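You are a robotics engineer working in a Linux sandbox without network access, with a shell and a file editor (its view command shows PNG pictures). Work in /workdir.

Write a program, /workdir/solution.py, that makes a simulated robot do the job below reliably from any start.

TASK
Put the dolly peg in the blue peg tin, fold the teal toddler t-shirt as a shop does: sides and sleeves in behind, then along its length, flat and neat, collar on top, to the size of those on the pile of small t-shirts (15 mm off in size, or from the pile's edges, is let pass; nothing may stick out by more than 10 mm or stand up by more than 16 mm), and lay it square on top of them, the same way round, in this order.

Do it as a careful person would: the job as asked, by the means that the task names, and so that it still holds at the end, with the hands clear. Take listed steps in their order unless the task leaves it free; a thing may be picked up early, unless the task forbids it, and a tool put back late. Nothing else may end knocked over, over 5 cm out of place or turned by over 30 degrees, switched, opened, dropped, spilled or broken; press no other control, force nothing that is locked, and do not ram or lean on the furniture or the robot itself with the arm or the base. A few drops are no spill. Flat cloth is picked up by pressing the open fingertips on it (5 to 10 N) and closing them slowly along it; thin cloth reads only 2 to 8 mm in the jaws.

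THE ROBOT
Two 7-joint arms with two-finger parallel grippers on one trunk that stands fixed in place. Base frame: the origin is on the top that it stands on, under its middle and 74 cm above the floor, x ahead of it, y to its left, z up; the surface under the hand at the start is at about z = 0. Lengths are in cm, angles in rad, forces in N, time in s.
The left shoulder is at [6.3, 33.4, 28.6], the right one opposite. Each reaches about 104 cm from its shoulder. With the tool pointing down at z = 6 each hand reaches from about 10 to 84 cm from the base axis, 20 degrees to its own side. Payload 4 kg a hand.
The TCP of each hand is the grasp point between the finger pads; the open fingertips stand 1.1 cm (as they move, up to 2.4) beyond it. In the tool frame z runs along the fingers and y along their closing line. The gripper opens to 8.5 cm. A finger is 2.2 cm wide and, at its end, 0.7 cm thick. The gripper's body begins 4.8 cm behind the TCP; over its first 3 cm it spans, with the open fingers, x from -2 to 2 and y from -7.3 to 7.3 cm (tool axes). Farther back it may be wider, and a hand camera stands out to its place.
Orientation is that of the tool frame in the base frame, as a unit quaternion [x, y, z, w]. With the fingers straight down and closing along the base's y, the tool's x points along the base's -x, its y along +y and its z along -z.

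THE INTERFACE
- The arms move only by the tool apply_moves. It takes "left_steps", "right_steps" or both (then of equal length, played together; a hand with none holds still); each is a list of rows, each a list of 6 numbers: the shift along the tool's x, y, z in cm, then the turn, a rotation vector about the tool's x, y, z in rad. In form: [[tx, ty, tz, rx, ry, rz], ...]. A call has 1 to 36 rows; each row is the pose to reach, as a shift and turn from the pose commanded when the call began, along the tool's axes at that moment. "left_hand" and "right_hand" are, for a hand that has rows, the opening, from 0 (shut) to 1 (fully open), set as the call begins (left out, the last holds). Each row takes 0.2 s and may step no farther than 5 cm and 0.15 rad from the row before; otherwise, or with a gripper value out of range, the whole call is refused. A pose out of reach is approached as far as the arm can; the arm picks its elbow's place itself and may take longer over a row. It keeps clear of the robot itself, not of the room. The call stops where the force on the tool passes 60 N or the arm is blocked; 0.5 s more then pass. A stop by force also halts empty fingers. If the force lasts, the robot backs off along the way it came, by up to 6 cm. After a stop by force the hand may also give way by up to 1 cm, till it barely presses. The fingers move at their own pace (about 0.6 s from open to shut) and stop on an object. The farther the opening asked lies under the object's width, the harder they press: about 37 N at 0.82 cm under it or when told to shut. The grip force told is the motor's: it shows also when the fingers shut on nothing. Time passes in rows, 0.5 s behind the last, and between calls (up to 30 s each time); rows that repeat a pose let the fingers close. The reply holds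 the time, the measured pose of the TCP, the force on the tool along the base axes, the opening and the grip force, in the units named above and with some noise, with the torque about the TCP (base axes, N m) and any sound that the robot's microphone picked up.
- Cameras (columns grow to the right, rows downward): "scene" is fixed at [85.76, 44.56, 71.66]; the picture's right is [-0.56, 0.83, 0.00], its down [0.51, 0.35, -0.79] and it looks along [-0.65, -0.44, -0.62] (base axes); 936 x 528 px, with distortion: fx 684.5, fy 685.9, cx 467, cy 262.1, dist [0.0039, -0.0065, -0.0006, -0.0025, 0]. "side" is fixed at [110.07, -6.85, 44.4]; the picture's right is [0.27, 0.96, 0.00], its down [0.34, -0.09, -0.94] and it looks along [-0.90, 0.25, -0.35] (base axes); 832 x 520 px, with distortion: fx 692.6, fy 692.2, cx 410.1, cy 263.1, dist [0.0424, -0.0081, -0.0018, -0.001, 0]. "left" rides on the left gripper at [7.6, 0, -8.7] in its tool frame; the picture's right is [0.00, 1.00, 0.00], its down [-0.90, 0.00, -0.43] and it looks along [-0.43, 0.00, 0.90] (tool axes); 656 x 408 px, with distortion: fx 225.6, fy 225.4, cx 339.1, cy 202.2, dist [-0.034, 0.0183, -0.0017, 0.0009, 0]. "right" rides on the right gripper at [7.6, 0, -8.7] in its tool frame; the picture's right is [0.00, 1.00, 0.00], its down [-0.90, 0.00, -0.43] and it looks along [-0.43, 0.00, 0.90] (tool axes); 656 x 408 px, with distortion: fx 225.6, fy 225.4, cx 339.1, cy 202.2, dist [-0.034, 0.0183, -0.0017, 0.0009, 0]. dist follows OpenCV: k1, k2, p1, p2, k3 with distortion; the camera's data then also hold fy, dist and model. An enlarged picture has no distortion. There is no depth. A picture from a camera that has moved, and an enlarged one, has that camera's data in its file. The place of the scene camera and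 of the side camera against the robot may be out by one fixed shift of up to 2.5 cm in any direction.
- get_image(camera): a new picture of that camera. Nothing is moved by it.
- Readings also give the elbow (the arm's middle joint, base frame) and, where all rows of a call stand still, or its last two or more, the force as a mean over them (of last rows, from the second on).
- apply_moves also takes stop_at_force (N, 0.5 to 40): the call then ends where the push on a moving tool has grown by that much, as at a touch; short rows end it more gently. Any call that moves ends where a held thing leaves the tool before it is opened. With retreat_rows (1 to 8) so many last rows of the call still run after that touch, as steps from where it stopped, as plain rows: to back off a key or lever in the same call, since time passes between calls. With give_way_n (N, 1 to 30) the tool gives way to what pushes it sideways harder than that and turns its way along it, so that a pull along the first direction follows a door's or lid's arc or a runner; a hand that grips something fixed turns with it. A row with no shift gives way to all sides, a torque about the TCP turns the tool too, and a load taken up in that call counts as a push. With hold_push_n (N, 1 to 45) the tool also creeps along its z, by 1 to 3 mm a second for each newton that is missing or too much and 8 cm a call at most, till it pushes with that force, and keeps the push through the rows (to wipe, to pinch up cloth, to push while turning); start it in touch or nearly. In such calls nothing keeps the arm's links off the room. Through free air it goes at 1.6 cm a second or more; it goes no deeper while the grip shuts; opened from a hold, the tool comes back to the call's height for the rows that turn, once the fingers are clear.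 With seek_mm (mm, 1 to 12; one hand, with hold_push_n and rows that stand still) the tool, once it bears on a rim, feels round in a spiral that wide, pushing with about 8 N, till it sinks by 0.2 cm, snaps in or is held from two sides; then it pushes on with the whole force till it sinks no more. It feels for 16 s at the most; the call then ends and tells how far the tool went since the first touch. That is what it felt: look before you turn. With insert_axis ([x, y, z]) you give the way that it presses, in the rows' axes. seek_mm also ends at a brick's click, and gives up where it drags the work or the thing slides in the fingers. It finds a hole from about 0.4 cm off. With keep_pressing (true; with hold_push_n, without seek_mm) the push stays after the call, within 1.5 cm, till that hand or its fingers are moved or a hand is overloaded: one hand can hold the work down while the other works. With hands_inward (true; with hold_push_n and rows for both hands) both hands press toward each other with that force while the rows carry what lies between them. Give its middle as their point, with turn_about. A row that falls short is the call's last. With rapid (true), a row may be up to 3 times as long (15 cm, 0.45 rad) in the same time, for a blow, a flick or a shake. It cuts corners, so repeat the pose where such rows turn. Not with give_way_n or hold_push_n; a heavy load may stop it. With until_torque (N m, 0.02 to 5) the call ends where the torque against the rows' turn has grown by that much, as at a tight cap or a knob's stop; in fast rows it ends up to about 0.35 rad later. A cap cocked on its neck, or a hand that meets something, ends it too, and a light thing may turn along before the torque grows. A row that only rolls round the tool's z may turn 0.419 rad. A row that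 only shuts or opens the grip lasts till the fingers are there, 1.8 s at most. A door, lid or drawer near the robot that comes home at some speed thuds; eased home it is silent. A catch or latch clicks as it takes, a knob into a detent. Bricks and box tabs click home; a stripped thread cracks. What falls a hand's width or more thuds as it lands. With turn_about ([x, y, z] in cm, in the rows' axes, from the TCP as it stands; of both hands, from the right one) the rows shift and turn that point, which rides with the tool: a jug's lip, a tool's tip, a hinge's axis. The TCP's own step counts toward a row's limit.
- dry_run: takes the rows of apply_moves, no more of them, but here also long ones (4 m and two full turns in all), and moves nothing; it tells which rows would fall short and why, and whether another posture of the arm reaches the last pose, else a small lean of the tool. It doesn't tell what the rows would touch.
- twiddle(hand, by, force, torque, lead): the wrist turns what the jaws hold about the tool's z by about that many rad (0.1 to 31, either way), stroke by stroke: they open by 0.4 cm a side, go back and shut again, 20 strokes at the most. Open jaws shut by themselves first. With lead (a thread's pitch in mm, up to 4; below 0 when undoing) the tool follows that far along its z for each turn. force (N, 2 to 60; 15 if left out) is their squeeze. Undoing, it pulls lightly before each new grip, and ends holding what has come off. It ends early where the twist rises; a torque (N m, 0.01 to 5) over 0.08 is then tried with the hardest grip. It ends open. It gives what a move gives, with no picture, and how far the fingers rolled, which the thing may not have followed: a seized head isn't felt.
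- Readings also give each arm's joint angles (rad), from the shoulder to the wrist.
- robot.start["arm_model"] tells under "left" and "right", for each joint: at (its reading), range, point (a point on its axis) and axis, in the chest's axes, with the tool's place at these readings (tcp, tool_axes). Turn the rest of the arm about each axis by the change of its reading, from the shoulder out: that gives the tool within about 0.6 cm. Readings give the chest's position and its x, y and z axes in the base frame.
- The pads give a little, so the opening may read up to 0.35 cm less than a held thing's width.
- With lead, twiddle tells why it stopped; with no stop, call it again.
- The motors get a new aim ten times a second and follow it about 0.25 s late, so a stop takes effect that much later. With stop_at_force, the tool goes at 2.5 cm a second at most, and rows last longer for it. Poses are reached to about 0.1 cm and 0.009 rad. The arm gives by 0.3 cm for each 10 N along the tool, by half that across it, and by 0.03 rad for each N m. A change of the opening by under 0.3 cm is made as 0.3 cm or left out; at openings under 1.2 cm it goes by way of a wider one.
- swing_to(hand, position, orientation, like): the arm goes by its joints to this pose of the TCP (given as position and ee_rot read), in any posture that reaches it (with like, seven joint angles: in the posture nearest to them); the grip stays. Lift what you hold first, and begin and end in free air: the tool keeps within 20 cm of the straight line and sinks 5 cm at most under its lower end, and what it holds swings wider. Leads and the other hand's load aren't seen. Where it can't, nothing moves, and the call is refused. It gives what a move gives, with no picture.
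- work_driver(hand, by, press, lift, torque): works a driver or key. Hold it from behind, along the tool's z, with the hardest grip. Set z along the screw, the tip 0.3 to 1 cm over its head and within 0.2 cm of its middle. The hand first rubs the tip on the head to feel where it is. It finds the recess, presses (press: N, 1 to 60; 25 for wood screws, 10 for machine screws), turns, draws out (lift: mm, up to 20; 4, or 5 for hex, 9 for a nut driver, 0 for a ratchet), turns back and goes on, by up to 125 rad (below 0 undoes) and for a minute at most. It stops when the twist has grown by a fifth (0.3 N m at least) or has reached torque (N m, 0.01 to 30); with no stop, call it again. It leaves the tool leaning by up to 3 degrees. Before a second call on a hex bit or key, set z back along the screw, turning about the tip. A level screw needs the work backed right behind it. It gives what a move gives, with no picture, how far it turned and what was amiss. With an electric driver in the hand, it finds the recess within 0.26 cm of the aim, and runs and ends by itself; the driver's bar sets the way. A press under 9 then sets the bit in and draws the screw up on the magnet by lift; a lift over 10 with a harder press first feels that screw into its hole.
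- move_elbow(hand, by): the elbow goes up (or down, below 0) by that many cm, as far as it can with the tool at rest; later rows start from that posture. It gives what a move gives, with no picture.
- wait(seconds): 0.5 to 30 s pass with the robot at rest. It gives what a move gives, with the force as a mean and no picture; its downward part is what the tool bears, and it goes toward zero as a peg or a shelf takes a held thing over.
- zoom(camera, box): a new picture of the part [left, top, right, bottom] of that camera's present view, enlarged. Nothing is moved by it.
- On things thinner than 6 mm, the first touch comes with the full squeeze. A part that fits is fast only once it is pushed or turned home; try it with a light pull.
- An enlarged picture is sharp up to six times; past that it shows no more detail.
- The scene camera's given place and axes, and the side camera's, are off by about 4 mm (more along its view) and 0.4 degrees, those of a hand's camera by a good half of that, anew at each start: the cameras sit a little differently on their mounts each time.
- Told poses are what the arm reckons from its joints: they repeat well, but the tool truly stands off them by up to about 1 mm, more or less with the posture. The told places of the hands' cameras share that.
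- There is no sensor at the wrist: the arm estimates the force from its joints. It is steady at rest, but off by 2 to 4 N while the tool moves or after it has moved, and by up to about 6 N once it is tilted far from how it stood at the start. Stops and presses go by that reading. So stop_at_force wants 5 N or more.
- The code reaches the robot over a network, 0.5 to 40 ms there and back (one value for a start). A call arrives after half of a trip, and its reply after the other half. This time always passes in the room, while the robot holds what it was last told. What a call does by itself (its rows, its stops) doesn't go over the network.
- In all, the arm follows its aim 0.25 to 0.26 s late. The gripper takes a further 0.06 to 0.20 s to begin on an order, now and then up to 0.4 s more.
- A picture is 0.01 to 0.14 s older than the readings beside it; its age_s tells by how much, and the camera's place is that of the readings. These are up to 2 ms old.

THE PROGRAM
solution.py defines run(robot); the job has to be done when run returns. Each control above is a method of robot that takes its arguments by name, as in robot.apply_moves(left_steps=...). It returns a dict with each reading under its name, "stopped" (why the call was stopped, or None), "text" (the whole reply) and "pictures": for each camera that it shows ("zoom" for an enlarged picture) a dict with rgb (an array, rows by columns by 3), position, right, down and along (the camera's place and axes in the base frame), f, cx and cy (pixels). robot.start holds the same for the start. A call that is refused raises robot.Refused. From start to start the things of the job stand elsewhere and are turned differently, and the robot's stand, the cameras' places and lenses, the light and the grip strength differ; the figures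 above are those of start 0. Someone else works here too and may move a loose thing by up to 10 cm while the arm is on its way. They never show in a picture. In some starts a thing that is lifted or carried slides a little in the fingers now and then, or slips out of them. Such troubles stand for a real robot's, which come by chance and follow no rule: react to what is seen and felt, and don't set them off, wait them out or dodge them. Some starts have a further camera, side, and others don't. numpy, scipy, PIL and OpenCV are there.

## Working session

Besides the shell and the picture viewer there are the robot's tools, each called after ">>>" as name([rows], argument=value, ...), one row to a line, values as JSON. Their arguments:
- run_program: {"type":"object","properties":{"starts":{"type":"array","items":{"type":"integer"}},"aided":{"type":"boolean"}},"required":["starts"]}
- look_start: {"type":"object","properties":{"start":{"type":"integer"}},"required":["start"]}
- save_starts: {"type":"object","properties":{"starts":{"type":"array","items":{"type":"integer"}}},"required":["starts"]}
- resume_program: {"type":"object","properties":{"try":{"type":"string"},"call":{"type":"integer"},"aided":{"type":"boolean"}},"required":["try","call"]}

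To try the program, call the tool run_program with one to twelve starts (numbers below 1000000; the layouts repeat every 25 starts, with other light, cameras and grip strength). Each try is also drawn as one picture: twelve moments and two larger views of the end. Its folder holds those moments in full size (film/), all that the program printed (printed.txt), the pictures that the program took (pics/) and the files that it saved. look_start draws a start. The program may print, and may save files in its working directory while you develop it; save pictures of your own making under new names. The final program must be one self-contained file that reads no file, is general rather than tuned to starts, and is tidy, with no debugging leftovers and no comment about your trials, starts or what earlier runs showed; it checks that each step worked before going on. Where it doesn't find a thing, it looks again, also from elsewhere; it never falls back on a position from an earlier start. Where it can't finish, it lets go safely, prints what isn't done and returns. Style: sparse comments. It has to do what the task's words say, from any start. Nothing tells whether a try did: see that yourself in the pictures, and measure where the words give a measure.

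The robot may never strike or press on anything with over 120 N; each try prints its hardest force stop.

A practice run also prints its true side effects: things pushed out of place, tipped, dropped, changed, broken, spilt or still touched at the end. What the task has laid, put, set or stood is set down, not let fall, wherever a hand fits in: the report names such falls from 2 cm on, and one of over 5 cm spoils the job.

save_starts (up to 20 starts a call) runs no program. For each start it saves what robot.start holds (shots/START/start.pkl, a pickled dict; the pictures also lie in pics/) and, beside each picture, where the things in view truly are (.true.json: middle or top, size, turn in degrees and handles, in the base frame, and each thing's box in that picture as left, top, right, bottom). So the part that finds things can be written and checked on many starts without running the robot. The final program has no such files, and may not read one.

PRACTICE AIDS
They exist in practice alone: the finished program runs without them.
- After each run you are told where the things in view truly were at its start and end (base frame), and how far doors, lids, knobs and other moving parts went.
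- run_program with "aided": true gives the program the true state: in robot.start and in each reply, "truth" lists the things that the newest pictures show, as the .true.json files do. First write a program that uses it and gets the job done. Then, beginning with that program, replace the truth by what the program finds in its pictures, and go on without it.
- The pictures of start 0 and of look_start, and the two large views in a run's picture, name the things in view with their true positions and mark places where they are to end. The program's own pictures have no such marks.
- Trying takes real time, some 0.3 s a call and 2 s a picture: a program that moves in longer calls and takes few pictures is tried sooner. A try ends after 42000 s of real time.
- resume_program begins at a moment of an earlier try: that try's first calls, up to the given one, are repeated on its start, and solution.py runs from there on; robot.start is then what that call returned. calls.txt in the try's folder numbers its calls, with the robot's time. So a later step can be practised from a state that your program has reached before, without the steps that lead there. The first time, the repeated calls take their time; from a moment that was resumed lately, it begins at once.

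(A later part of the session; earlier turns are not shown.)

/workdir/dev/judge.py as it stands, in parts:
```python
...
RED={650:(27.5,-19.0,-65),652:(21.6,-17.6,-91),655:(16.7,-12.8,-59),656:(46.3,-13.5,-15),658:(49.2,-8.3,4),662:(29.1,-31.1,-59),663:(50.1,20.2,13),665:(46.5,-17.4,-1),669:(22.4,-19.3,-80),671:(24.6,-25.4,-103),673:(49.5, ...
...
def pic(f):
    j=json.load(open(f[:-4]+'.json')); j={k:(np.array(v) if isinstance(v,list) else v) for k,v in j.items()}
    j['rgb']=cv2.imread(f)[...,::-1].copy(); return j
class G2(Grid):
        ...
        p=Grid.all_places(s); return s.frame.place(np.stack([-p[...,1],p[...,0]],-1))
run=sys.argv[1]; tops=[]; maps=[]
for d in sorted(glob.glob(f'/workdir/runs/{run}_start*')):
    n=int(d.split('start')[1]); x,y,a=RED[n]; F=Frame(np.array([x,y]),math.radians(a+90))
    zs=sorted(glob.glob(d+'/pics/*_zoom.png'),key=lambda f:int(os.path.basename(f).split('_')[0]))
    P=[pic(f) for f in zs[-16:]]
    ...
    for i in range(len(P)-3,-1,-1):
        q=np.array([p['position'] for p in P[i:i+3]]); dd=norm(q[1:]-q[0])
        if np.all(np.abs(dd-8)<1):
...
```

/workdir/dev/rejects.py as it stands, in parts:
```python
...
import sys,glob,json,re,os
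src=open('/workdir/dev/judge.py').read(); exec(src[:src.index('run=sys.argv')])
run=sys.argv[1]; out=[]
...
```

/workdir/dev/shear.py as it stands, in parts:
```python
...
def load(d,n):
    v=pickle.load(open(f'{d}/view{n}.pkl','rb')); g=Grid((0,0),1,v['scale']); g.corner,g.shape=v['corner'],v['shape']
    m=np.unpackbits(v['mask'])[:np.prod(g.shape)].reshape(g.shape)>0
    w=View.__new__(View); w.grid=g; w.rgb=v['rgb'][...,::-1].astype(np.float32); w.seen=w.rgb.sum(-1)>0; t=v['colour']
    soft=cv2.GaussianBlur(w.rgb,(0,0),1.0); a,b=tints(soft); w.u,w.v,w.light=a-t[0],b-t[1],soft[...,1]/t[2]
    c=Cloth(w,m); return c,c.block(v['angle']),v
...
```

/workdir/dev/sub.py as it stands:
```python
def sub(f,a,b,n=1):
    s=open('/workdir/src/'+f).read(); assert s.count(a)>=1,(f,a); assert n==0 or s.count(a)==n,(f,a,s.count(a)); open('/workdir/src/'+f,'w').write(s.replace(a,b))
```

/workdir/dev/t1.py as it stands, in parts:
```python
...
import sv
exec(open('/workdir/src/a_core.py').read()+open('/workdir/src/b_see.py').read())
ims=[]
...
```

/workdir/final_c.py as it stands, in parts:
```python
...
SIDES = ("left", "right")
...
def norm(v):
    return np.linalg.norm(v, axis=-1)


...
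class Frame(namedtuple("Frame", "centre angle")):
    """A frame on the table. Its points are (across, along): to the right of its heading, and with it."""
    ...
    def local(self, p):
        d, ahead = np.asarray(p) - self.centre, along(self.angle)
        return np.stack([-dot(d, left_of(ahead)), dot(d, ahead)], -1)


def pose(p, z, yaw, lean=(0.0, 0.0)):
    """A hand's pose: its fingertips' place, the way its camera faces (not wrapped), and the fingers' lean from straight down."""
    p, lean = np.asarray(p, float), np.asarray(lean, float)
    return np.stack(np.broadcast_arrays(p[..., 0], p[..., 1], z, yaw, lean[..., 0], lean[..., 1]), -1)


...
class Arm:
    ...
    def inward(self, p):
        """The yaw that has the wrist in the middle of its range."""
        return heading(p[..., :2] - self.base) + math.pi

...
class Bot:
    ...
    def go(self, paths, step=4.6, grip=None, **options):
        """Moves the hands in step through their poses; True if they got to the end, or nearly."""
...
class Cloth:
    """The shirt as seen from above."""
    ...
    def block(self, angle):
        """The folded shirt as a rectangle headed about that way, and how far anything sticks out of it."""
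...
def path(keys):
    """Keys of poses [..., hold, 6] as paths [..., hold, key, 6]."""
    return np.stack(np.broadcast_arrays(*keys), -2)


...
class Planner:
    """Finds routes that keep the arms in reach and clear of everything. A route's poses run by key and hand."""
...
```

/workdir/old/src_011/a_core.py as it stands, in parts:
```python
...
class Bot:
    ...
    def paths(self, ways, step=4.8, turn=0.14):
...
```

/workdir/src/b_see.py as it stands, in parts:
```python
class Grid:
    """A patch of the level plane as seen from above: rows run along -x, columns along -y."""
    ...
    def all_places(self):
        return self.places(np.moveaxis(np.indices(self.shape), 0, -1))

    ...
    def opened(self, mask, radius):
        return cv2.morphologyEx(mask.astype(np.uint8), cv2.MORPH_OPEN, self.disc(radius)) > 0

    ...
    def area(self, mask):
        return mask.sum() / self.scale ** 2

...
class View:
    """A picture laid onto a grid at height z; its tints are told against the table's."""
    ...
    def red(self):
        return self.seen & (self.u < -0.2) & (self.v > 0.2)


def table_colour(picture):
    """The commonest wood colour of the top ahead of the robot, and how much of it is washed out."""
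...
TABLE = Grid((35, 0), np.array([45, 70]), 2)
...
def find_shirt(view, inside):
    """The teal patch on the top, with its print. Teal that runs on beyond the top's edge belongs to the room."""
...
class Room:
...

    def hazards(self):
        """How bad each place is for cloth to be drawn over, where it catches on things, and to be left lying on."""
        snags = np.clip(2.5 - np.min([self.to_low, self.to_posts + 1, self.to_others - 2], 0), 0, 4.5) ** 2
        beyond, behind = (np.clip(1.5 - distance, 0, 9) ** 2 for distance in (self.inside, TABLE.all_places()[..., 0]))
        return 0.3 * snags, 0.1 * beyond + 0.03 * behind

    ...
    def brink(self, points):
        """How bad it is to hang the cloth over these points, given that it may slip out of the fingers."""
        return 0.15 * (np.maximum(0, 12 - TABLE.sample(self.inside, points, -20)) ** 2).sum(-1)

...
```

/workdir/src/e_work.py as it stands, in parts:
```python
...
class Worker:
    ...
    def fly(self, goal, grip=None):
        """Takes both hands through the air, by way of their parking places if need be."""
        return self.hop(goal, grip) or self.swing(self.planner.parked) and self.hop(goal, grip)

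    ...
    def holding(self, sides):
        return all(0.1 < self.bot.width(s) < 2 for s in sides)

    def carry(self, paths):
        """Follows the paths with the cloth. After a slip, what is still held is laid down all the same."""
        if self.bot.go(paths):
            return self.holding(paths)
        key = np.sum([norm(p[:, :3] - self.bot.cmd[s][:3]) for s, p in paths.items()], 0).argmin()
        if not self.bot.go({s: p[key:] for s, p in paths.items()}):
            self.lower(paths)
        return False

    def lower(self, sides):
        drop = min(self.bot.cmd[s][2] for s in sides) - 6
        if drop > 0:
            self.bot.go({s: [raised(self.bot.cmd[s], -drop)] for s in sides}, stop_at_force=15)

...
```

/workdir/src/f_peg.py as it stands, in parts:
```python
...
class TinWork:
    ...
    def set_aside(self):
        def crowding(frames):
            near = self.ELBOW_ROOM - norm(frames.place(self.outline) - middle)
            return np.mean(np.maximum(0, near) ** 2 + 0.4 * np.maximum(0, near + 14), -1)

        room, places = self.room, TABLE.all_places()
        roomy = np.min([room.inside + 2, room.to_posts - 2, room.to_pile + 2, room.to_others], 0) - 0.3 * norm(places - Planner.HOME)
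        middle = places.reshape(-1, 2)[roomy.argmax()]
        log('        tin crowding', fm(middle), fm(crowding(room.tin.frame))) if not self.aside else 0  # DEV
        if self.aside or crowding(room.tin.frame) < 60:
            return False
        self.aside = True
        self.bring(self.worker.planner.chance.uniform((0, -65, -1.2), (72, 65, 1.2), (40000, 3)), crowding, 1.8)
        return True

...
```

```bash
cd /workdir; grep -h -A2 "GO CUT" runs/03[5-8]*/log.txt runs/04[24]*/log.txt | grep -vE "^--|tee " | cut -c1-260 | paste - - | grep -iE "left the|leaves|slip|lost|no longer" | sed 's/F\[[^]]*\]//g' | cut -c1-300 | head -24
python3 - <<'E'
exec(open('dev/sub.py').read())
sub('e_work.py','''        """Follows the paths with the cloth. After a slip, what is still held is laid down all the same."""
        if self.bot.go(paths):
            return self.holding(paths)
        key = np.sum([norm(p[:, :3] - self.bot.cmd[s][:3]) for s, p in paths.items()], 0).argmin()
        if not self.bot.go({s: p[key:] for s, p in paths.items()}):
            self.lower(paths)
        return False
''','''        """Follows the paths with the cloth. After a slip, what is still held is laid down well away from the top's edge."""
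        if self.bot.go(paths) and self.holding(paths):
            return True
        key = np.sum([norm(p[:, :3] - self.bot.cmd[s][:3]) for s, p in paths.items()], 0).argmin()
        held = [s for s in paths if self.holding([s])]
        if len(held) == 1 and self.room.brink(paths[held[0]][key:, :2]) > 0:
            self.salvage(held[0])
        elif not self.bot.go({s: p[key:] for s, p in paths.items()}):
            self.lower(paths)
        return False

    def salvage(self, side):
        """Lowers what one hand holds onto the middle of the top."""
        goal, middle = self.planner.parked.copy(), self.room.middle(self.room.to_low, Planner.HOME)
        goal[SIDES.index(side)] = pose(middle, 30, self.bot.arm[side].inward(middle))
        self.fly(goal)
        self.lower([side])
''')
sub('b_see.py','''    def hazards(self):
''','''    def middle(self, to_low, near):
        """The place with the most room round it."""
        places = TABLE.all_places()
        roomy = np.min([self.inside + 2, self.to_posts - 2, to_low + 2, self.to_others], 0) - 0.3 * norm(places - near)
        return places.reshape(-1, 2)[roomy.argmax()]

    def hazards(self):
''')
sub('f_peg.py','''        room, places = self.room, TABLE.all_places()
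        roomy = np.min([room.inside + 2, room.to_posts - 2, room.to_pile + 2, room.to_others], 0) - 0.3 * norm(places - Planner.HOME)
        middle = places.reshape(-1, 2)[roomy.argmax()]
''','''        room = self.room
        middle = room.middle(room.to_pile, Planner.HOME)
''')
E
cat > dev/hemout.py <<'E'
import sys,glob,json,re,os
src=open('/workdir/dev/judge.py').read(); exec(src[:src.index('run=sys.argv')])
for d in sorted(glob.glob('/workdir/runs/04[67]_start*')):
    n=int(d[-3:]); x,y,a=RED[n]; F=Frame(np.array([x,y]),math.radians(a+90)); txt=[]
    if n==691: continue
    for f in sorted(glob.glob(d+'/pics/*_zoom.png'),key=lambda f:int(os.path.basename(f).split('_')[0])):
        j=json.load(open(f[:-4]+'.json'))
        if j['position'][2]<52 or norm(j['position'][:2]-F.centre)>14: continue
        k=int(os.path.basename(f).split('_')[0]); w=glob.glob(f'{d}/pics/{k-1:03d}_*.png')[0]; cam=w.split('_')[-1]
        col=table_colour(pic(sorted(glob.glob(f'{d}/pics/00[1-9]_{cam}'))[0]))[0]
        g=G2(F,13,8); flat=Grid((0,0),13,8); v=View(pic(f),g,5.3,col); v.grid=flat; m=find_shirt(v)
        if m is None or not 260<flat.area(m)<420 or v.red().sum()>4000: continue
        c=Cloth(v,m); b=c.block(0.0)
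        top=lambda m:b.size[1]/2-b.frame.local(c.places[m])[:,1].max(initial=-10)
        txt.append(f'{top(c.print):.1f}/{top(flat.opened((v.u<0.25)&(c.field>1),0.4)):.1f}')
    print(n,*txt)
E
python3 dev/hemout.py
```

```text
[ 6224r 1275.6s]    GO CUT STOP  | l [45.9, 50.9, 28.4] w8.52 g0.0  | r [2.7, 21.6, 11.9] w0.0 g24.6 	        stopped in row 7 (right hand): the held thing left the tool; the commanded pose is now the measured one
[ 2853r 519.7s]    GO CUT STOP  | l [61.7, 0.8, 50.5] w0.0 g24.0  | r [46.0, -51.0, 28.4] w4.03 g0.0 	        stopped in row 27 (left hand): the held thing left the tool; the commanded pose is now the measured one
[ 4657r 458.9s]    GO CUT STOP  | l [7.3, 17.8, 2.8] w0.0 g23.6  | r [20.1, -3.4, 2.7] w0.2 g29.1 	        stopped in row 1 (left hand): the held thing left the tool; the commanded pose is now the measured one
[ 5255r 503.7s]    GO CUT STOP  | l [2.5, 16.1, 10.9] w0.0 g22.4  | r [19.5, -4.7, 11.6] w0.15 g29.0 	        stopped in row 3 (left hand): the held thing left the tool; the commanded pose is now the measured one
[ 5341r 536.2s]    GO CUT STOP  | l [37.8, 26.7, 36.4] w0.0 g24.3  | r [13.7, -6.6, 36.0] w0.31 g30.4 	        stopped in row 10 (left hand): the held thing left the tool; the commanded pose is now the measured one
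676 10.4/10.6 10.5/10.7 10.9/11.2 10.9/11.2
678 9.9/10.1 10.0/10.3 10.1/10.3 10.1/10.3
679 9.9/10.1 10.1/10.3 10.3/10.6 9.5/9.8 9.6/9.9 9.9/10.2 10.0/10.3
682 9.9/10.2 9.6/9.9 9.9/10.1 9.9/10.1
684 9.7/10.0 9.8/10.1 10.2/10.4
685 9.1/9.4 9.8/10.0 10.1/10.3 9.2/9.4 9.7/9.8 9.7/9.9 9.7/9.9
686 9.2/9.4 9.2/9.5 9.9/10.1 10.4/10.6 8.8/9.9 9.1/9.3 9.5/9.7 9.2/9.5 9.6/10.0 10.1/10.3 9.7/10.0 10.2/10.4 9.1/9.4 9.0/9.3 9.8/10.0 9.8/10.0
689 10.3/10.5 10.5/10.7 10.5/10.7
692 9.5/9.8 9.7/10.0 9.8/10.0 9.7/10.0 10.0/10.3 10.0/10.2 10.0/10.1 10.1/10.3 9.2/9.4 9.8/10.0 9.9/10.0
693 10.0/10.3 10.7/10.9 9.3/9.4 9.9/10.0
695 9.2/9.6 9.6/9.9 10.1/10.2 10.1/10.2
700 9.3/9.6 9.7/9.9 9.7/9.9
705 11.0/11.3 11.3/11.5 11.4/11.5 9.4/9.6 9.3/9.6 10.0/10.3 8.6/8.9 9.3/9.5 9.7/9.8 9.7/9.9
706 9.3/10.8 10.1/11.2 9.9/11.0 10.2/11.2 10.2/11.3
708 9.0/9.3 9.9/10.1 9.9/10.1
711 9.0/9.3 8.7/9.0 9.7/10.0 9.6/9.8
714 11.2/11.4 11.7/11.9 11.7/11.9
716 9.5/9.7 9.9/10.0 10.1/10.4 10.1/10.3
717
719 10.3/10.4 10.3/10.5 10.4/10.7 10.3/10.5 10.5/10.7 10.4/10.6 10.5/10.7 10.4/10.6 10.5/10.7 10.4/10.6 10.5/10.7
721 8.3/8.6 9.5/9.7 9.5/9.9
722 9.7/9.9 9.7/10.0 9.8/10.1 9.8/10.0 9.9/10.1 9.9/10.2
723 9.2/9.4 9.8/10.0 10.3/10.6 10.3/10.6
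```

```bash
cd /workdir && ls && wc -l src/* && cat src/c_shirt.py
```

```text
cache
dev
final_a.py
final_b.py
final_c.py
old
old1
old10
old11
old2
old3
old4
old5
old6
old7
old8
old9
pics
q.txt
runs
shots
solution.py
src
start0
v
   274 src/a_core.py
   288 src/b_see.py
   166 src/c_shirt.py
   233 src/d_plan.py
    50 src/e10.py
    27 src/e8.py
    88 src/e9.py
   199 src/e_work.py
   191 src/f_peg.py
   397 src/g_fold.py
    20 src/h_run.py
     1 src/mk.sh
    30 src/v1.txt
     1 src/v2.txt
    24 src/v3.txt
    56 src/x1.txt
    28 src/x2.txt
    18 src/x3.txt
    34 src/x4.txt
    75 src/x5.txt
    27 src/x6.txt
    28 src/z_dbg.py
  2255 total


HEM, CUFF = np.array([14.5, -18.5]), np.array([22.4, 10.0])
HEM_OUT, CUFF_OUT = unit([1.0, -1.0]), unit([1.0, 0.2])
HALF = np.array([HEM, (14.3, 3.8), (18.0, 3.0), CUFF, (12.3, 15.8), (5.9, 18.6), (4.8, 19.8), (2.5, 18.7), (0, 18.4)])
PATTERN = np.vstack([HALF, HALF[-2::-1] * [-1, 1]])
SHEET = Grid((0, 0), 60, 4)
PATTERN_DEPTH = SHEET.depth(SHEET.filled(PATTERN)) - 0.1
Tip = namedtuple("Tip", "point out merit")
Block = namedtuple("Block", "frame size widest ragged")


def dense(polygon, step):
    return np.vstack([np.linspace(a, b, int(norm(b - a) / step) + 1, endpoint=False)
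                      for a, b in zip(polygon, np.roll(polygon, -1, 0))])


class Crease(namedtuple("Crease", "angle offset")):
    """A line across the pattern; what lies beyond it is turned over."""

    def beyond(self, p):
        return dot(p, along(self.angle)) - self.offset

    def mirrored(self, p):
        return p - 2 * self.beyond(p)[..., None] * along(self.angle)

    def folded(self, p):
        return np.where(self.beyond(p)[..., None] > 0, self.mirrored(p), p)

    def depth(self, p):
        layers = SHEET.sample(PATTERN_DEPTH, [p, self.mirrored(p)], -30)
        return np.minimum(-self.beyond(p), layers.max(0))


NO_CREASE = Crease(0.0, 50.0)


class Lie(namedtuple("Lie", "frame crease misfit")):
    """How the shirt lies, if it is flat but for one crease."""

    def place(self, p):
        return self.frame.place(self.crease.folded(p))

    def under(self, place):
        """The points of the pattern that lie at a place, one for each layer."""
        p = self.frame.local(place)
        layers = np.array([p, self.crease.mirrored(p)])
        depths = SHEET.sample(PATTERN_DEPTH, layers, -30)
        return layers[depths >= min(-1.5, depths.max())]

    def covered(self, p):
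        """How deep the pattern's point p lies inside the other layer."""
        return SHEET.sample(PATTERN_DEPTH, [self.crease.mirrored(p)], -30)[0]


class Catalogue:
    """The pattern's outlines under all single creases, to be matched at any turn."""

    RADII, TURNS = np.arange(4, 28, 1.5), np.arange(72) * math.pi / 36

    def __init__(self):
        self.polar = self.RADII[:, None, None] * along(self.TURNS)
        cells = Grid((0, 0), 30, 1).all_places()
        self.creases = [Crease(a, d) for a in self.TURNS[::2] for d in np.arange(0, 24, 2.0)]
        self.middles = [cells[c.depth(cells) > 0].mean(0) for c in self.creases]
        self.shapes = np.array([self.signature(c.depth(m + self.polar)) for c, m in zip(self.creases, self.middles)])

    def signature(self, depth):
        return np.clip(depth, -2, 2) * np.sqrt(self.RADII)[:, None]

    def guesses(self, cloth, count):
        seen = self.signature(cloth.depth(Frame(cloth.middle, 0.0).place(self.polar)))
        overlap = np.fft.irfft((np.fft.rfft(seen) * np.fft.rfft(self.shapes).conj()).sum(1))
        cost = (self.shapes ** 2).sum((1, 2)) - 2 * overlap.max(1)
        for i in np.argsort(cost)[:count]:
            angle = self.TURNS[overlap[i].argmax()]
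            yield np.r_[cloth.middle - Frame(0, angle).way(self.middles[i]), angle, self.creases[i]]


class Cloth:
    """The shirt as seen from above."""

    def __init__(self, view, mask):
        self.view = view  # DEV
        self.grid, self.mask, self.places = view.grid, mask, view.grid.all_places()
        self.area, self.middle = self.grid.area(mask), self.grid.middle(mask)
        self.edge, self.field = self.grid.outline(mask), self.grid.depth(mask)
        self.light = np.log(view.rgb[..., 1] + 2)
        self.shade = ndimage.gaussian_gradient_magnitude(self.light, 0.15 * self.grid.scale) * self.grid.scale
        self.plain = (self.field > 0.4) & ~self.grid.grown((self.field > 0.4) & (view.light > 0.6) & (view.u < 0.34), 0.4)
        self.red = self.grid.opened(view.red(), 0.4)
        self.print = self.grid.opened(view.printed() & (self.field > 0.5), 0.25)
        self.print_area = self.grid.area(self.print)

    def depth(self, p):
        return self.grid.sample(self.field, p, -20)

    def extreme(self, way, near, within):
        """The point of the outline that lies farthest along way, near a place."""
        gaps = norm(self.edge - near)
        edge = self.edge[gaps <= max(within, gaps.min())]
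        reach = edge @ way
        return edge[reach > reach.max() - 0.15].mean(0)

    def rim(self, near, inward):
        """Where the cloth begins, going inward past a place."""
        line = near + np.linspace(-3, 4, 71)[:, None] * inward
        inside = self.depth(line) > 0
        return line[inside.argmax()] if inside.any() else near

    def tip(self, way, near, within):
        """A corner of the outline. A sharp one with no other edges near it is likely a single layer."""
        point = self.extreme(way, near, within)
        gaps = norm(self.places - point)
        out = unit(point - self.places[self.mask & (gaps < 3.5)].mean(0))
        inner = self.shade[(self.field > 0.55) & (gaps < 4)]
        rough = np.percentile(inner, 90) if len(inner) else 1.0
        return Tip(point, out, -10 * max(self.mask[gaps < 3].mean(), 0.24) - 3 * rough)

    def tips(self):
        disc = self.grid.disc(3.0).astype(np.float32)
        share = self.grid.sample(cv2.filter2D(self.mask.astype(np.float32), -1, disc / disc.sum()), self.edge, 1)
        found = []
        for p in self.edge[np.argsort(share)[:np.count_nonzero(share < 0.42)]]:
            if all(norm(p - tip.point) > 4 for tip in found):
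                found.append(self.tip(unit(p - self.places[self.mask & (norm(self.places - p) < 3.5)].mean(0)), p, 1.5))
        return found

    def lie(self, catalogue):
        edge, rim = self.edge[::6], dense(PATTERN, 1.5)

        def misses(x):
            frame, crease = Frame(x[:2], x[2]), Crease(*x[3:])
            return np.r_[crease.depth(frame.local(edge)), np.minimum(self.depth(frame.place(crease.folded(rim))), 0)]

        fits = [optimize.least_squares(misses, x, loss="cauchy", f_scale=0.5, x_scale=[1, 1, 0.05, 0.05, 1], max_nfev=30)
                for x in catalogue.guesses(self, 14)]
        best = min(fits, key=lambda fit: fit.cost)
        x = best.x
        crease = Crease(*x[3:]) if Crease(*x[3:]).beyond(PATTERN).max() > 2.5 else NO_CREASE
        return Lie(Frame(x[:2], x[2]), crease, np.minimum(np.abs(best.fun), 3).sum() / len(edge))

    def block(self, angle):
        """The folded shirt as a rectangle headed about that way, and how far anything sticks out of it."""
        for _ in range(3):
            frame = Frame(self.middle, angle)
            x, y = frame.local(self.edge).T
            band = (y > y.min() + 2) & (y < y.max() - 4.5)
            sides = [band & (k * x > 0) for k in (-1, 1)]
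            if min(side.sum() for side in sides) < 20:
                return Block(frame, np.zeros(2), 99.0, 99.0)
            angle -= np.mean([np.polyfit(y[side], x[side], 1)[0] for side in sides])
        low = np.array([np.median(x[sides[0]]), np.median(y[(y < 0) & (np.abs(x) < 0.7 * x.max())])])
        high = np.array([np.median(x[sides[1]]), y.max()])
        ragged = max(low[0] - x.min(), x.max() - high[0], low[1] - y.min())
        return Block(Frame(frame.place((low + high) / 2), frame.angle), high - low, np.ptp(x), ragged)

    def ledge(self, block):
        """How far a lower layer sticks out at the block's sides, going by the shadow line along the top one."""
        across, length = np.meshgrid(np.arange(-12, 12, 0.1), np.arange(4, max(7, block.size[1] - 3), 0.1) - block.size[1] / 2)
        places = block.frame.place(np.dstack([across, length]))
        slope = ndimage.gaussian_filter1d(self.grid.sample(self.light, places, 0), 1.2, order=1) * 10
        slope *= (self.grid.sample(self.plain, places, 0) > 0.5) & (np.abs(across) > 6)
        lines = [np.mean([ndimage.shift(slope, (j, j * slant), order=1) for j in range(-15, 16, 3)], 0)
                 for slant in np.linspace(-0.15, 0.15, 5)]
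        return self.depth(places[np.abs(lines).max(0) > 0.6]).max(initial=0) - 0.25
```

```bash
cd /workdir && diff -r old11 src; cat dev/hemout.py; cat dev/mockall.sh
```

```text
diff -r old11/b_see.py src/b_see.py
252a253,258
>     def middle(self, to_low, near):
>         """The place with the most room round it."""
>         places = TABLE.all_places()
>         roomy = np.min([self.inside + 2, self.to_posts - 2, to_low + 2, self.to_others], 0) - 0.3 * norm(places - near)
>         return places.reshape(-1, 2)[roomy.argmax()]
> 
diff -r old11/e_work.py src/e_work.py
120,122c120,122
<         """Follows the paths with the cloth. After a slip, what is still held is laid down all the same."""
<         if self.bot.go(paths):
<             return self.holding(paths)
---
>         """Follows the paths with the cloth. After a slip, what is still held is laid down well away from the top's edge."""
>         if self.bot.go(paths) and self.holding(paths):
>             return True
124c124,127
<         if not self.bot.go({s: p[key:] for s, p in paths.items()}):
---
>         held = [s for s in paths if self.holding([s])]
>         if len(held) == 1 and self.room.brink(paths[held[0]][key:, :2]) > 0:
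>             self.salvage(held[0])
>         elif not self.bot.go({s: p[key:] for s, p in paths.items()}):
126a130,136
> 
>     def salvage(self, side):
>         """Lowers what one hand holds onto the middle of the top."""
>         goal, middle = self.planner.parked.copy(), self.room.middle(self.room.to_low, Planner.HOME)
>         goal[SIDES.index(side)] = pose(middle, 30, self.bot.arm[side].inward(middle))
>         self.fly(goal)
>         self.lower([side])
diff -r old11/f_peg.py src/f_peg.py
114,116c114,115
<         room, places = self.room, TABLE.all_places()
<         roomy = np.min([room.inside + 2, room.to_posts - 2, room.to_pile + 2, room.to_others], 0) - 0.3 * norm(places - Planner.HOME)
<         middle = places.reshape(-1, 2)[roomy.argmax()]
---
>         room = self.room
>         middle = room.middle(room.to_pile, Planner.HOME)
import sys,glob,json,re,os
src=open('/workdir/dev/judge.py').read(); exec(src[:src.index('run=sys.argv')])
for d in sorted(glob.glob('/workdir/runs/04[67]_start*')):
    n=int(d[-3:]); x,y,a=RED[n]; F=Frame(np.array([x,y]),math.radians(a+90)); txt=[]
    if n==691: continue
    for f in sorted(glob.glob(d+'/pics/*_zoom.png'),key=lambda f:int(os.path.basename(f).split('_')[0])):
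        j=json.load(open(f[:-4]+'.json'))
        if j['position'][2]<52 or norm(j['position'][:2]-F.centre)>14: continue
        k=int(os.path.basename(f).split('_')[0]); w=glob.glob(f'{d}/pics/{k-1:03d}_*.png')[0]; cam=w.split('_')[-1]
        col=table_colour(pic(sorted(glob.glob(f'{d}/pics/00[1-9]_{cam}'))[0]))[0]
        g=G2(F,13,8); flat=Grid((0,0),13,8); v=View(pic(f),g,5.3,col); v.grid=flat; m=find_shirt(v)
        if m is None or not 260<flat.area(m)<420 or v.red().sum()>4000: continue
        c=Cloth(v,m); b=c.block(0.0)
        top=lambda m:b.size[1]/2-b.frame.local(c.places[m])[:,1].max(initial=-10)
        txt.append(f'{top(c.print):.1f}/{top(flat.opened((v.u<0.25)&(c.field>1),0.4)):.1f}')
    print(n,*txt)
cd /workdir; export OMP_NUM_THREADS=1 OPENBLAS_NUM_THREADS=1
python3 dev/mock.py x ${1:-0,1,2,3,4,5,6,7,8,9,10,11} $3 $4 > /tmp/ma.txt 2>&1 &
python3 dev/mock.py x ${2:-12,13,14,15,16,17,19,20,21,22,23,24} $3 $4 > /tmp/mb.txt 2>&1; wait
```

```bash
cd /workdir && cat src/a_core.py src/e_work.py
```

```text
"""Puts the peg in its tin, spreads and folds the t-shirt, and lays it on the pile. Lengths are in cm."""
import contextlib
import copy
import functools
import itertools
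import math
from collections import Counter, namedtuple

import cv2
import numpy as np
from scipy import ndimage, optimize
from scipy.spatial.transform import Rotation as Rot

SIDES = ("left", "right")
SIGN = {"left": 1, "right": -1}
UP = np.array([0.0, 0.0, 1.0])
OPEN = 8.5
TIP = 2.4
CAMERA_AT = np.array([7.6, 0.0, -8.7 - TIP])
UPPER, FORE, HAND, SHOULDER_Z = 42.1, 31.4, 31.0 + TIP, 28.6


class Trouble(Exception):
    """The job can't go on."""


def xy(p):
    return np.array(p[:2], float)


def at(p, z):
    return np.array([p[0], p[1], z], float)


def norm(v):
    return np.linalg.norm(v, axis=-1)


def unit(v):
    return np.asarray(v, float) / (norm(v)[..., None] + 1e-12)


def dot(a, b):
    return (np.asarray(a) * b).sum(-1)


def wrap(a):
    return (a + math.pi) % (2 * math.pi) - math.pi


def heading(v):
    return np.arctan2(v[..., 1], v[..., 0])


def along(a):
    return np.stack([np.cos(a), np.sin(a)], -1)


def left_of(v):
    return np.stack([-v[..., 1], v[..., 0]], -1)


class Frame(namedtuple("Frame", "centre angle")):
    """A frame on the table. Its points are (across, along): to the right of its heading, and with it."""

    def way(self, v):
        v, ahead = np.asarray(v, float), along(self.angle)
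        return v[..., 1:] * ahead - v[..., :1] * left_of(ahead)

    def place(self, p):
        return self.centre + self.way(p)

    def local(self, p):
        d, ahead = np.asarray(p) - self.centre, along(self.angle)
        return np.stack([-dot(d, left_of(ahead)), dot(d, ahead)], -1)


def pose(p, z, yaw, lean=(0.0, 0.0)):
    """A hand's pose: its fingertips' place, the way its camera faces (not wrapped), and the fingers' lean from straight down."""
    p, lean = np.asarray(p, float), np.asarray(lean, float)
    return np.stack(np.broadcast_arrays(p[..., 0], p[..., 1], z, yaw, lean[..., 0], lean[..., 1]), -1)


def rotation(q):
    return Rot.from_rotvec([q[5], -q[4], 0]) * Rot.from_euler("z", q[3]) * Rot.from_quat([0, 1, 0, 0])


def pointing(q):
    tilt = norm(q[..., 4:])[..., None]
    return np.concatenate([q[..., 4:] * np.sinc(tilt / math.pi), -np.cos(tilt)], -1)


def tcp(q):
    return q[:3] - TIP * pointing(q)


def raised(q, by):
    return q + [0, 0, by, 0, 0, 0]


class Arm:
    """A rough model of an arm with its elbow up, good for ranking plans."""

    RADII = np.array([5.0, 5.5, 7.0] + [5.2] * 4 + [4.8] * 3 + [4.6] * 4 + [3.0, 3.0, 1.6, 1.6, 2.8], np.float32)
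    HAND_BALLS = slice(10, None)

    def __init__(self, base):
        self.base, self.shoulder = base, at(base, SHOULDER_Z)

    def inward(self, p):
        """The yaw that has the wrist in the middle of its range."""
        return heading(p[..., :2] - self.base) + math.pi

    def joints(self, q):
        """Elbow and wrist, and how far the arm is from each end of its reach."""
        way = pointing(q)
        wrist = q[..., :3] - HAND * way
        span = norm(wrist - self.shoulder)
        ahead = unit(wrist - self.shoulder)
        cos = np.clip((UPPER ** 2 + span ** 2 - FORE ** 2) / (2 * UPPER * span), -1, 1)[..., None]
        elbow = self.shoulder + UPPER * (cos * ahead + np.sqrt(1 - cos ** 2) * unit(UP - ahead * ahead[..., 2:]))
        bend = np.arccos(np.clip(dot(unit(wrist - elbow), way), -1, 1))
        out = norm(wrist[..., :2] - self.base)
        return elbow, wrist, np.stack([span - 25.5, 70.5 - span, (1.92 - bend) * 30, out - 14], -1)

    def twist(self, q):
        return self.inward(self.joints(q)[1]) - q[..., 3]

    def balls(self, q):
        elbow, wrist, _ = self.joints(q)
        way, tip = pointing(q), q[..., :3]
        side = np.concatenate([-along(q[..., 3]), 0 * tip[..., :1]], -1)
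        side = unit(side - way * dot(side, way)[..., None])
        jaw = np.cross(way, side)
        points = [0 * tip + at(self.base, z) for z in (8, 18, SHOULDER_Z)]
        points += [self.shoulder + (elbow - self.shoulder) * t for t in (0.25, 0.5, 0.75, 1)]
        points += [elbow + (wrist - elbow) * t for t in (0.33, 0.67, 1)]
        points += [tip - way * d for d in (28, 23, 18, 13)]
        points += [tip - way * d + jaw * aside for d, aside in ((8, 2.8), (8, -2.8), (2.5, 1.5), (2.5, -1.5))]
        points += [tip - way * 12 + side * 7.6]
        return np.stack(points, -2)

    def eye_pose(self, over, distance=58):
        """The pose that has the camera look at a place from as nearly above as it can, past the fingers."""
        out, tries = unit(over - self.base), []
        for tilt in sorted(np.arange(-10, 17) * 0.05, key=abs):
            q = pose(over - out * distance * math.sin(tilt), distance * math.cos(tilt), self.inward(over), out * (tilt + 0.17))
            q[:3] -= rotation(q).apply(CAMERA_AT)
            tries.append(q)
        return max(tries, key=lambda q: min(*self.joints(q)[2], 1.5))


class Bot:
    """The robot, moved by poses of its fingertips."""

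    def __init__(self, robot):
        self.robot, self.last = robot, robot.start
        start = robot.start if "arm_model" in robot.start else dev_model()  # DEV
        self.arm = {s: Arm(xy(start["arm_model"][s]["point"][0]) + xy(start["chest position"])) for s in SIDES}
        self.cmd = {s: self.measured(s) for s in SIDES}

    def measured(self, s):
        turn = Rot.from_quat(self.last[s + "_ee_rot"])
        way = turn.apply(UP)
        tip = self.last[s + "_position"] + TIP * way
        lean = unit(way[:2]) * math.acos(np.clip(-way[2], -1, 1))
        yaw = heading((Rot.from_rotvec([-lean[1], lean[0], 0]) * turn).apply([-1, 0, 0]))
        joints = self.last[s + "_joint angles"]
        near = self.arm[s].inward(tip - HAND * way) - SIGN[s] * (joints[6] + joints[4] * math.cos(joints[5]))
        return pose(tip, tip[2], near + wrap(yaw - near), lean)

    def resync(self):
        """In free air: takes up where the hands are, if that isn't where they were sent."""
        for s in SIDES:
            miss = self.measured(s) - self.cmd[s]
            if norm(miss[:3]) > 0.6 or norm(miss[3:]) > 0.035:
                self.cmd[s] = self.measured(s)

    def contorted(self, s):
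        return abs(self.last[s + "_joint angles"][2]) > 1.2

    def width(self, s):
        return self.last[s + "_width"]

    def rows(self, paths):
        args = {}
        for s, path in paths.items():
            back, turns = rotation(self.cmd[s]).inv(), [np.zeros(3)]
            for q in path:
                turn = (back * rotation(q)).as_rotvec()
                turns.append(min((turn, turn - 2 * math.pi * unit(turn)), key=lambda t: norm(t - turns[-1])))
            shifts = back.apply([tcp(q) - tcp(self.cmd[s]) for q in path])
            args[s + "_steps"] = np.c_[shifts, turns[1:]].round(4).tolist()
        return args

    def steps(self, paths, step, turn):
        """The paths from where the hands are now, cut into rows no longer than step and turn."""
        paths = {s: np.vstack([self.cmd[s], path]) for s, path in paths.items()}
        gaps = np.array([np.diff(path, axis=0) for path in paths.values()])
        need = np.maximum(norm(gaps[..., :3]) / step, (np.abs(gaps[..., 3]) + norm(gaps[..., 4:])) / turn).max(0)
        counts = np.maximum(1, np.ceil(need)).astype(int)
        return {s: np.vstack([np.linspace(a, b, n + 1)[1:] for a, b, n in zip(path, path[1:], counts)])
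                for s, path in paths.items()}

    def go(self, paths, step=4.6, grip=None, **options):
        """Moves the hands in step through their poses; True if they got to the end, or nearly."""
        paths = self.steps(paths, step, 0.145)
        hands = {s + "_hand": min(1.0, width / OPEN) for s, width in (grip or {}).items()}
        turns = max(np.ptp(np.r_[self.cmd[s][3], path[:, 3]]) for s, path in paths.items())
        count, total = 36 if turns < 2.7 else 18, max(map(len, paths.values()))
        for i in range(0, total, count):
            part = {s: path[i:i + count] for s, path in paths.items()}
            self.last = self.robot.apply_moves(**self.rows(part), **hands, **options)
            if self.last["stopped"] or "out of reach" in self.last["text"]:
                self.cmd.update({s: self.measured(s) for s in paths})
                miss = max(norm(self.cmd[s][:3] - path[-1, :3]) for s, path in part.items())
                log('   short', fm(miss), self.last['text'][:200].replace('\n', ' / ')) if not self.last["stopped"] else 0  # DEV
                if self.last["stopped"] or i + count >= total or miss > 4:
                    return not self.last["stopped"] and miss < 1.5
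                return self.go({s: path[i + count:] for s, path in paths.items()}, step, **options)
            self.cmd.update({s: path[-1] for s, path in part.items()})
            for s in paths if i + count < total else ():
                self.raise_elbow(s)
        return True

    def raise_elbow(self, s):
        """On a long way the elbow drifts aside, toward the post or the other arm; this brings it back up."""
        sag = self.arm[s].joints(self.cmd[s])[0][2] - self.last[s + "_elbow"][2]
        if sag > 2.5:
            with contextlib.suppress(self.robot.Refused):
                self.last = self.robot.move_elbow(hand=s, by=float(sag))
            log('        elbow', s, fm(sag), fm(self.arm[s].joints(self.cmd[s])[0][2] - self.last[s + "_elbow"][2]), 'z', fm(self.cmd[s][2]), 'miss', fm(norm((self.measured(s) - self.cmd[s])[:3]), 2), self.last["stopped"])  # DEV

    def can(self, paths):
        rows = self.rows(self.steps(paths, 25, 1.5))
        self.verdict = self.robot.dry_run(**{name: steps[:36] for name, steps in rows.items()})["text"]  # DEV
        return "fall short" not in self.verdict

    def grip(self, widths):
        return self.go({s: [self.cmd[s]] for s in widths}, grip=widths)

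    def swing(self, s, q):
        arm = self.arm[s]
        like = [-SIGN[s] * float(heading(xy(q) - arm.base)), 0.3, 0.0, 1.3, 0.0, 1.4, SIGN[s] * float(arm.twist(q))]
        try:
            self.last = self.robot.swing_to(hand=s, position=tcp(q).tolist(), orientation=rotation(q).as_quat().tolist(), like=like)
        except self.robot.Refused:
            return False
        self.cmd[s] = self.measured(s)
        return not self.last["stopped"]

    def picture(self, camera):
        return self.robot.get_image(camera=camera)["pictures"][camera]

    def zoom(self, camera, picture, centre, radius):
        ring = centre + radius * along(np.arange(12) * math.pi / 6)
        uv = np.nan_to_num(project(picture, np.c_[ring, np.zeros(12)]))
        size = np.array(picture["rgb"].shape[1::-1])
        low = np.clip(uv.min(0), 0, size - 40)
        box = np.r_[low, np.clip(uv.max(0), low + 40, size)]
        return self.robot.zoom(camera=camera, box=box.astype(int).tolist())["pictures"]["zoom"]


def project(picture, points):
    d = np.asarray(points, float) - picture["position"]
    z = d @ picture["along"]
    z = np.where(z < 1, np.nan, z)
    x, y = d @ picture["right"] / z, d @ picture["down"] / z
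    k = picture.get("dist")
    if k is not None:
        r2 = x * x + y * y
        g = np.where(r2 < 4, 1 + k[0] * r2 + k[1] * r2 ** 2 + k[4] * r2 ** 3, np.nan)
        x, y = x * g + 2 * k[2] * x * y + k[3] * (r2 + 2 * x * x), y * g + k[2] * (r2 + 2 * y * y) + 2 * k[3] * x * y
    return np.stack([picture["cx"] + picture["f"] * x, picture["cy"] + picture.get("fy", picture["f"]) * y], -1)


Shot = namedtuple("Shot", "camera picture")
STATIONS = np.array([(38.0, 26.0), (38.0, -26.0), (46.0, 0.0)])
JAWS, PAT_JAWS, LEAN_RISE = 3.0, 4.0, 0.55


def by_side(poses, hands=(0, 1)):
    return {SIDES[i]: poses[:, i] for i in hands}


class Worker:
    """Looks about, and takes the hands where they are wanted."""

    def __init__(self, robot):
        self.bot = Bot(robot)
        self.room = Room([np.zeros(2)] + [arm.base for arm in self.bot.arm.values()])
        self.planner = Planner(self.bot.arm, self.room)
        self.colours, self.eyes = {}, SIDES

    def view(self, shot, grid, z):
        return View(shot.picture, grid, z, self.colours[shot.camera])

    def closeup(self, shot, centre, radius, z, draped=False):
        picture, grid = self.bot.zoom(shot.camera, shot.picture, centre, radius), Grid(centre, radius + 1, 8)
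        return self.view(Shot(shot.camera, picture), grid, z + draped * self.room.ground(grid.all_places()))

    def survey(self):
        """Finds which hand cameras see well, and maps the top with them."""
        self.swing([self.bot.arm[s].eye_pose(over) for s, over in zip(SIDES, STATIONS)])
        shots, washed = [Shot(s, self.bot.picture(s)) for s in SIDES], {}
        for s, picture in shots:
            self.colours[s], washed[s] = table_colour(picture)
        self.eyes = [s for s in SIDES if washed[s] <= max(0.3, min(washed.values()))]
        shots = [shot if shot.camera in self.eyes else self.look(over) for shot, over in zip(shots, STATIONS)]
        shots.append(self.look(STATIONS[2]))
        self.room.learn([self.view(shot, TABLE, 1.5) for shot in shots[::-1]])
        return shots[::-1]

    def look(self, over, distance=58):
        """A picture from above a place, or from as near to that as a camera gets."""
        eyes = sorted(self.eyes, key=lambda s: abs(norm(over - self.bot.arm[s].base) - 44))
        for aside, s in itertools.product((0, 6, 12, 20), eyes):
            goal = self.planner.parked.copy()
            goal[SIDES.index(s)] = self.bot.arm[s].eye_pose(over + aside * unit(STATIONS[2] - over), distance)
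            if self.planner.faults(goal).max() < 2 and self.fly(goal, {s: OPEN}):
                return Shot(s, self.bot.picture(s))
        raise Trouble("no camera can be brought over the work")

    def locate(self, name, finder):
        """The tin or the pile, measured from straight above, and the view of it."""
        places = [thing.frame.centre for thing in [getattr(self.room, name)] if thing] + list(STATIONS)
        for _ in range(6):
            if not places:
                break
            over = places.pop(0)
            shot = self.look(over, 48)
            rough = finder(self.view(shot, TABLE, 3.2), self.room.on_top)
            if rough and norm(rough.frame.centre - over) > 7:
                places.insert(0, rough.frame.centre)
            elif rough:
                view = self.closeup(shot, rough.frame.centre, 17, 3.2)
                if thing := finder(view, self.room.on_top):
                    self.room.follow(view, 0)
                    return thing, view
        raise Trouble(f"the {name} is not found")

    def swing(self, goal):
        waiting = dict(zip(SIDES, goal))
        for s in SIDES * 2:
            if s in waiting and self.bot.swing(s, waiting[s]):
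                del waiting[s]
        return not waiting

    def hop(self, goal, grip):
        self.bot.resync()
        flights = map(by_side, self.planner.flights(np.array([self.bot.cmd[s] for s in SIDES]), goal))
        paths = next(filter(self.bot.can, flights), None)
        return paths is not None and self.bot.go(paths, grip=grip)

    def fly(self, goal, grip=None):
        """Takes both hands through the air, by way of their parking places if need be."""
        return self.hop(goal, grip) or self.swing(self.planner.parked) and self.hop(goal, grip)

    def approach(self, routes, opening):
        """Brings the hands over the start of the first route that the arms can follow."""
        barred, tries = [], Counter()
        for route in routes:
            if tries[route.hands] > 4 or any(np.abs(route.poses[0] - start).max() < 0.15 for start in barred):
                continue
            tries[route.hands] += 1
            for s, park in zip(SIDES, self.planner.parked):
                if self.bot.contorted(s) and self.bot.cmd[s][2] > 15:
                    self.bot.swing(s, park)
            paths = by_side(route.poses[1:], route.hands)
            if not self.fly(route.poses[0], dict.fromkeys(paths, opening)):
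                barred.append(route.poses[0])
            elif self.bot.can(paths):
                return route
        return None

    def pinch(self, poses, opening):
        """Presses the fingertips on the cloth and closes them. A hand that misses tries again, wider and firmer."""
        empty = list(poses)
        for wider, deeper in ((0, 0), (1.2, 0.15)):
            if not self.bot.go({s: [raised(poses[s], 2)] for s in empty}, grip=dict.fromkeys(empty, opening + wider)):
                return False
            self.bot.go({s: [raised(poses[s], LEAN_RISE * norm(poses[s][4:]) - deeper)] for s in empty}, step=0.8)
            self.bot.grip(dict.fromkeys(empty, 0))
            log('        widths', [self.bot.width(s) for s in poses], [self.bot.last[s + '_ft_force'][2] for s in poses])  # DEV
            empty = [s for s in poses if not self.holding([s])]
            if not empty:
                break
        return not empty

    def holding(self, sides):
        return all(0.1 < self.bot.width(s) < 2 for s in sides)

    def carry(self, paths):
        """Follows the paths with the cloth. After a slip, what is still held is laid down well away from the top's edge."""
        if self.bot.go(paths) and self.holding(paths):
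            return True
        key = np.sum([norm(p[:, :3] - self.bot.cmd[s][:3]) for s, p in paths.items()], 0).argmin()
        held = [s for s in paths if self.holding([s])]
        if len(held) == 1 and self.room.brink(paths[held[0]][key:, :2]) > 0:
            self.salvage(held[0])
        elif not self.bot.go({s: p[key:] for s, p in paths.items()}):
            self.lower(paths)
        return False

    def salvage(self, side):
        """Lowers what one hand holds onto the middle of the top."""
        goal, middle = self.planner.parked.copy(), self.room.middle(self.room.to_low, Planner.HOME)
        goal[SIDES.index(side)] = pose(middle, 30, self.bot.arm[side].inward(middle))
        self.fly(goal)
        self.lower([side])

    def lower(self, sides):
        drop = min(self.bot.cmd[s][2] for s in sides) - 6
        if drop > 0:
            self.bot.go({s: [raised(self.bot.cmd[s], -drop)] for s in sides}, stop_at_force=15)

    def let_go(self, sides, opening=3.0, away=None):
        self.bot.grip(dict.fromkeys(sides, opening))
        self.bot.go({s: [away[s] if away else raised(self.bot.cmd[s], 9)] for s in sides}, step=3)

    def handle(self, routes, opening):
        """Takes the cloth along one of the routes. Gives that route, or None, and whether the cloth came along."""
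        route = self.approach(routes, opening)
        if not route:
            return None, False
        paths = by_side(route.poses, route.hands)
        done = self.pinch({s: p[1] for s, p in paths.items()}, opening) and self.carry({s: p[2:-1] for s, p in paths.items()})
        self.let_go(paths, away=done and {s: p[-1] for s, p in paths.items()})
        return route, done

    def touching(self, keys):
        """Brings the hands over the keys, and gives their paths, raised where a leaning finger reaches lower."""
        route = self.approach(self.planner.routes(keys), PAT_JAWS)
        paths = by_side(route.poses, route.hands) if route else {}
        return {s: p + pose((0, 0), norm(p[:, 4:]), 0) for s, p in paths.items()}

    def pat(self, places, angle, floor):
        """Presses the cloth down at each place with two fingertips that are spread along angle."""
        paths = self.touching([pose([p], floor + z, angle + math.pi / 2) for p in places for z in (5.5, 0.9, 5.5)])
        if paths and not self.bot.go({s: np.repeat(p, np.tile([1, 2, 1], len(places)), 0) for s, p in paths.items()}, step=3):
            self.let_go(paths)
        return bool(paths)  # DEV

    def slide(self, starts, ends, angles, floor):
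        """Presses both hands lightly on the cloth, and moves it from a pair of starts to their ends."""
        first, last = np.add(angles, math.pi / 2)
        paths = self.touching([pose(starts, floor + z, first) for z in (5.5, 0.9)] + [pose(ends, floor + z, last) for z in (0.9, 5.5)])
        log('   slide', {s: fm(p[1], 2) for s, p in paths.items()})  # DEV
        for key, step in ((1, 2), (2, 1), (3, 2)) if paths else ():
            self.bot.go({s: [p[key]] for s, p in paths.items()}, step=step)
            log('        F', [self.bot.last[s + '_ft_force'] for s in paths], tru(self.bot).get('folded red t-shirt', {}).get('centre')) if key < 3 else 0  # DEV

    def heights(self, centre, radius, levels):
        """A map of heights over the table, from three pictures taken a little apart."""
        side, picture = self.look(centre, 46)
        pictures, home = [self.bot.zoom(side, picture, centre, radius + 3)], self.bot.cmd[side]
        for turn in (-1.0, 1.0):
            back = along(self.bot.arm[side].inward(centre) + turn) * 8
            if not any(self.bot.can({side: [q]}) and self.bot.go({side: [q]}) for q in (home + pose(k * back, 0, 0) for k in (1, -1))):
                raise Trouble("the height of the t-shirt cannot be measured")
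            pictures.append(self.bot.zoom(side, self.bot.picture(side), centre, radius + 3))
        grid = Grid(centre, radius, 10)
        table = relief(pictures, grid, np.arange(-2, 2, 0.1))
        return grid, relief(pictures, grid, levels) - (np.nanmedian(table) if np.isfinite(table).any() else 0)

    def withdraw(self):
        """Sets down whatever is held, and draws the hands back."""
        for s in SIDES:
            if self.bot.width(s) < 2:
                self.lower([s])
            if self.bot.cmd[s][2] < 10:
                self.let_go([s])
        self.swing(self.planner.parked)
```

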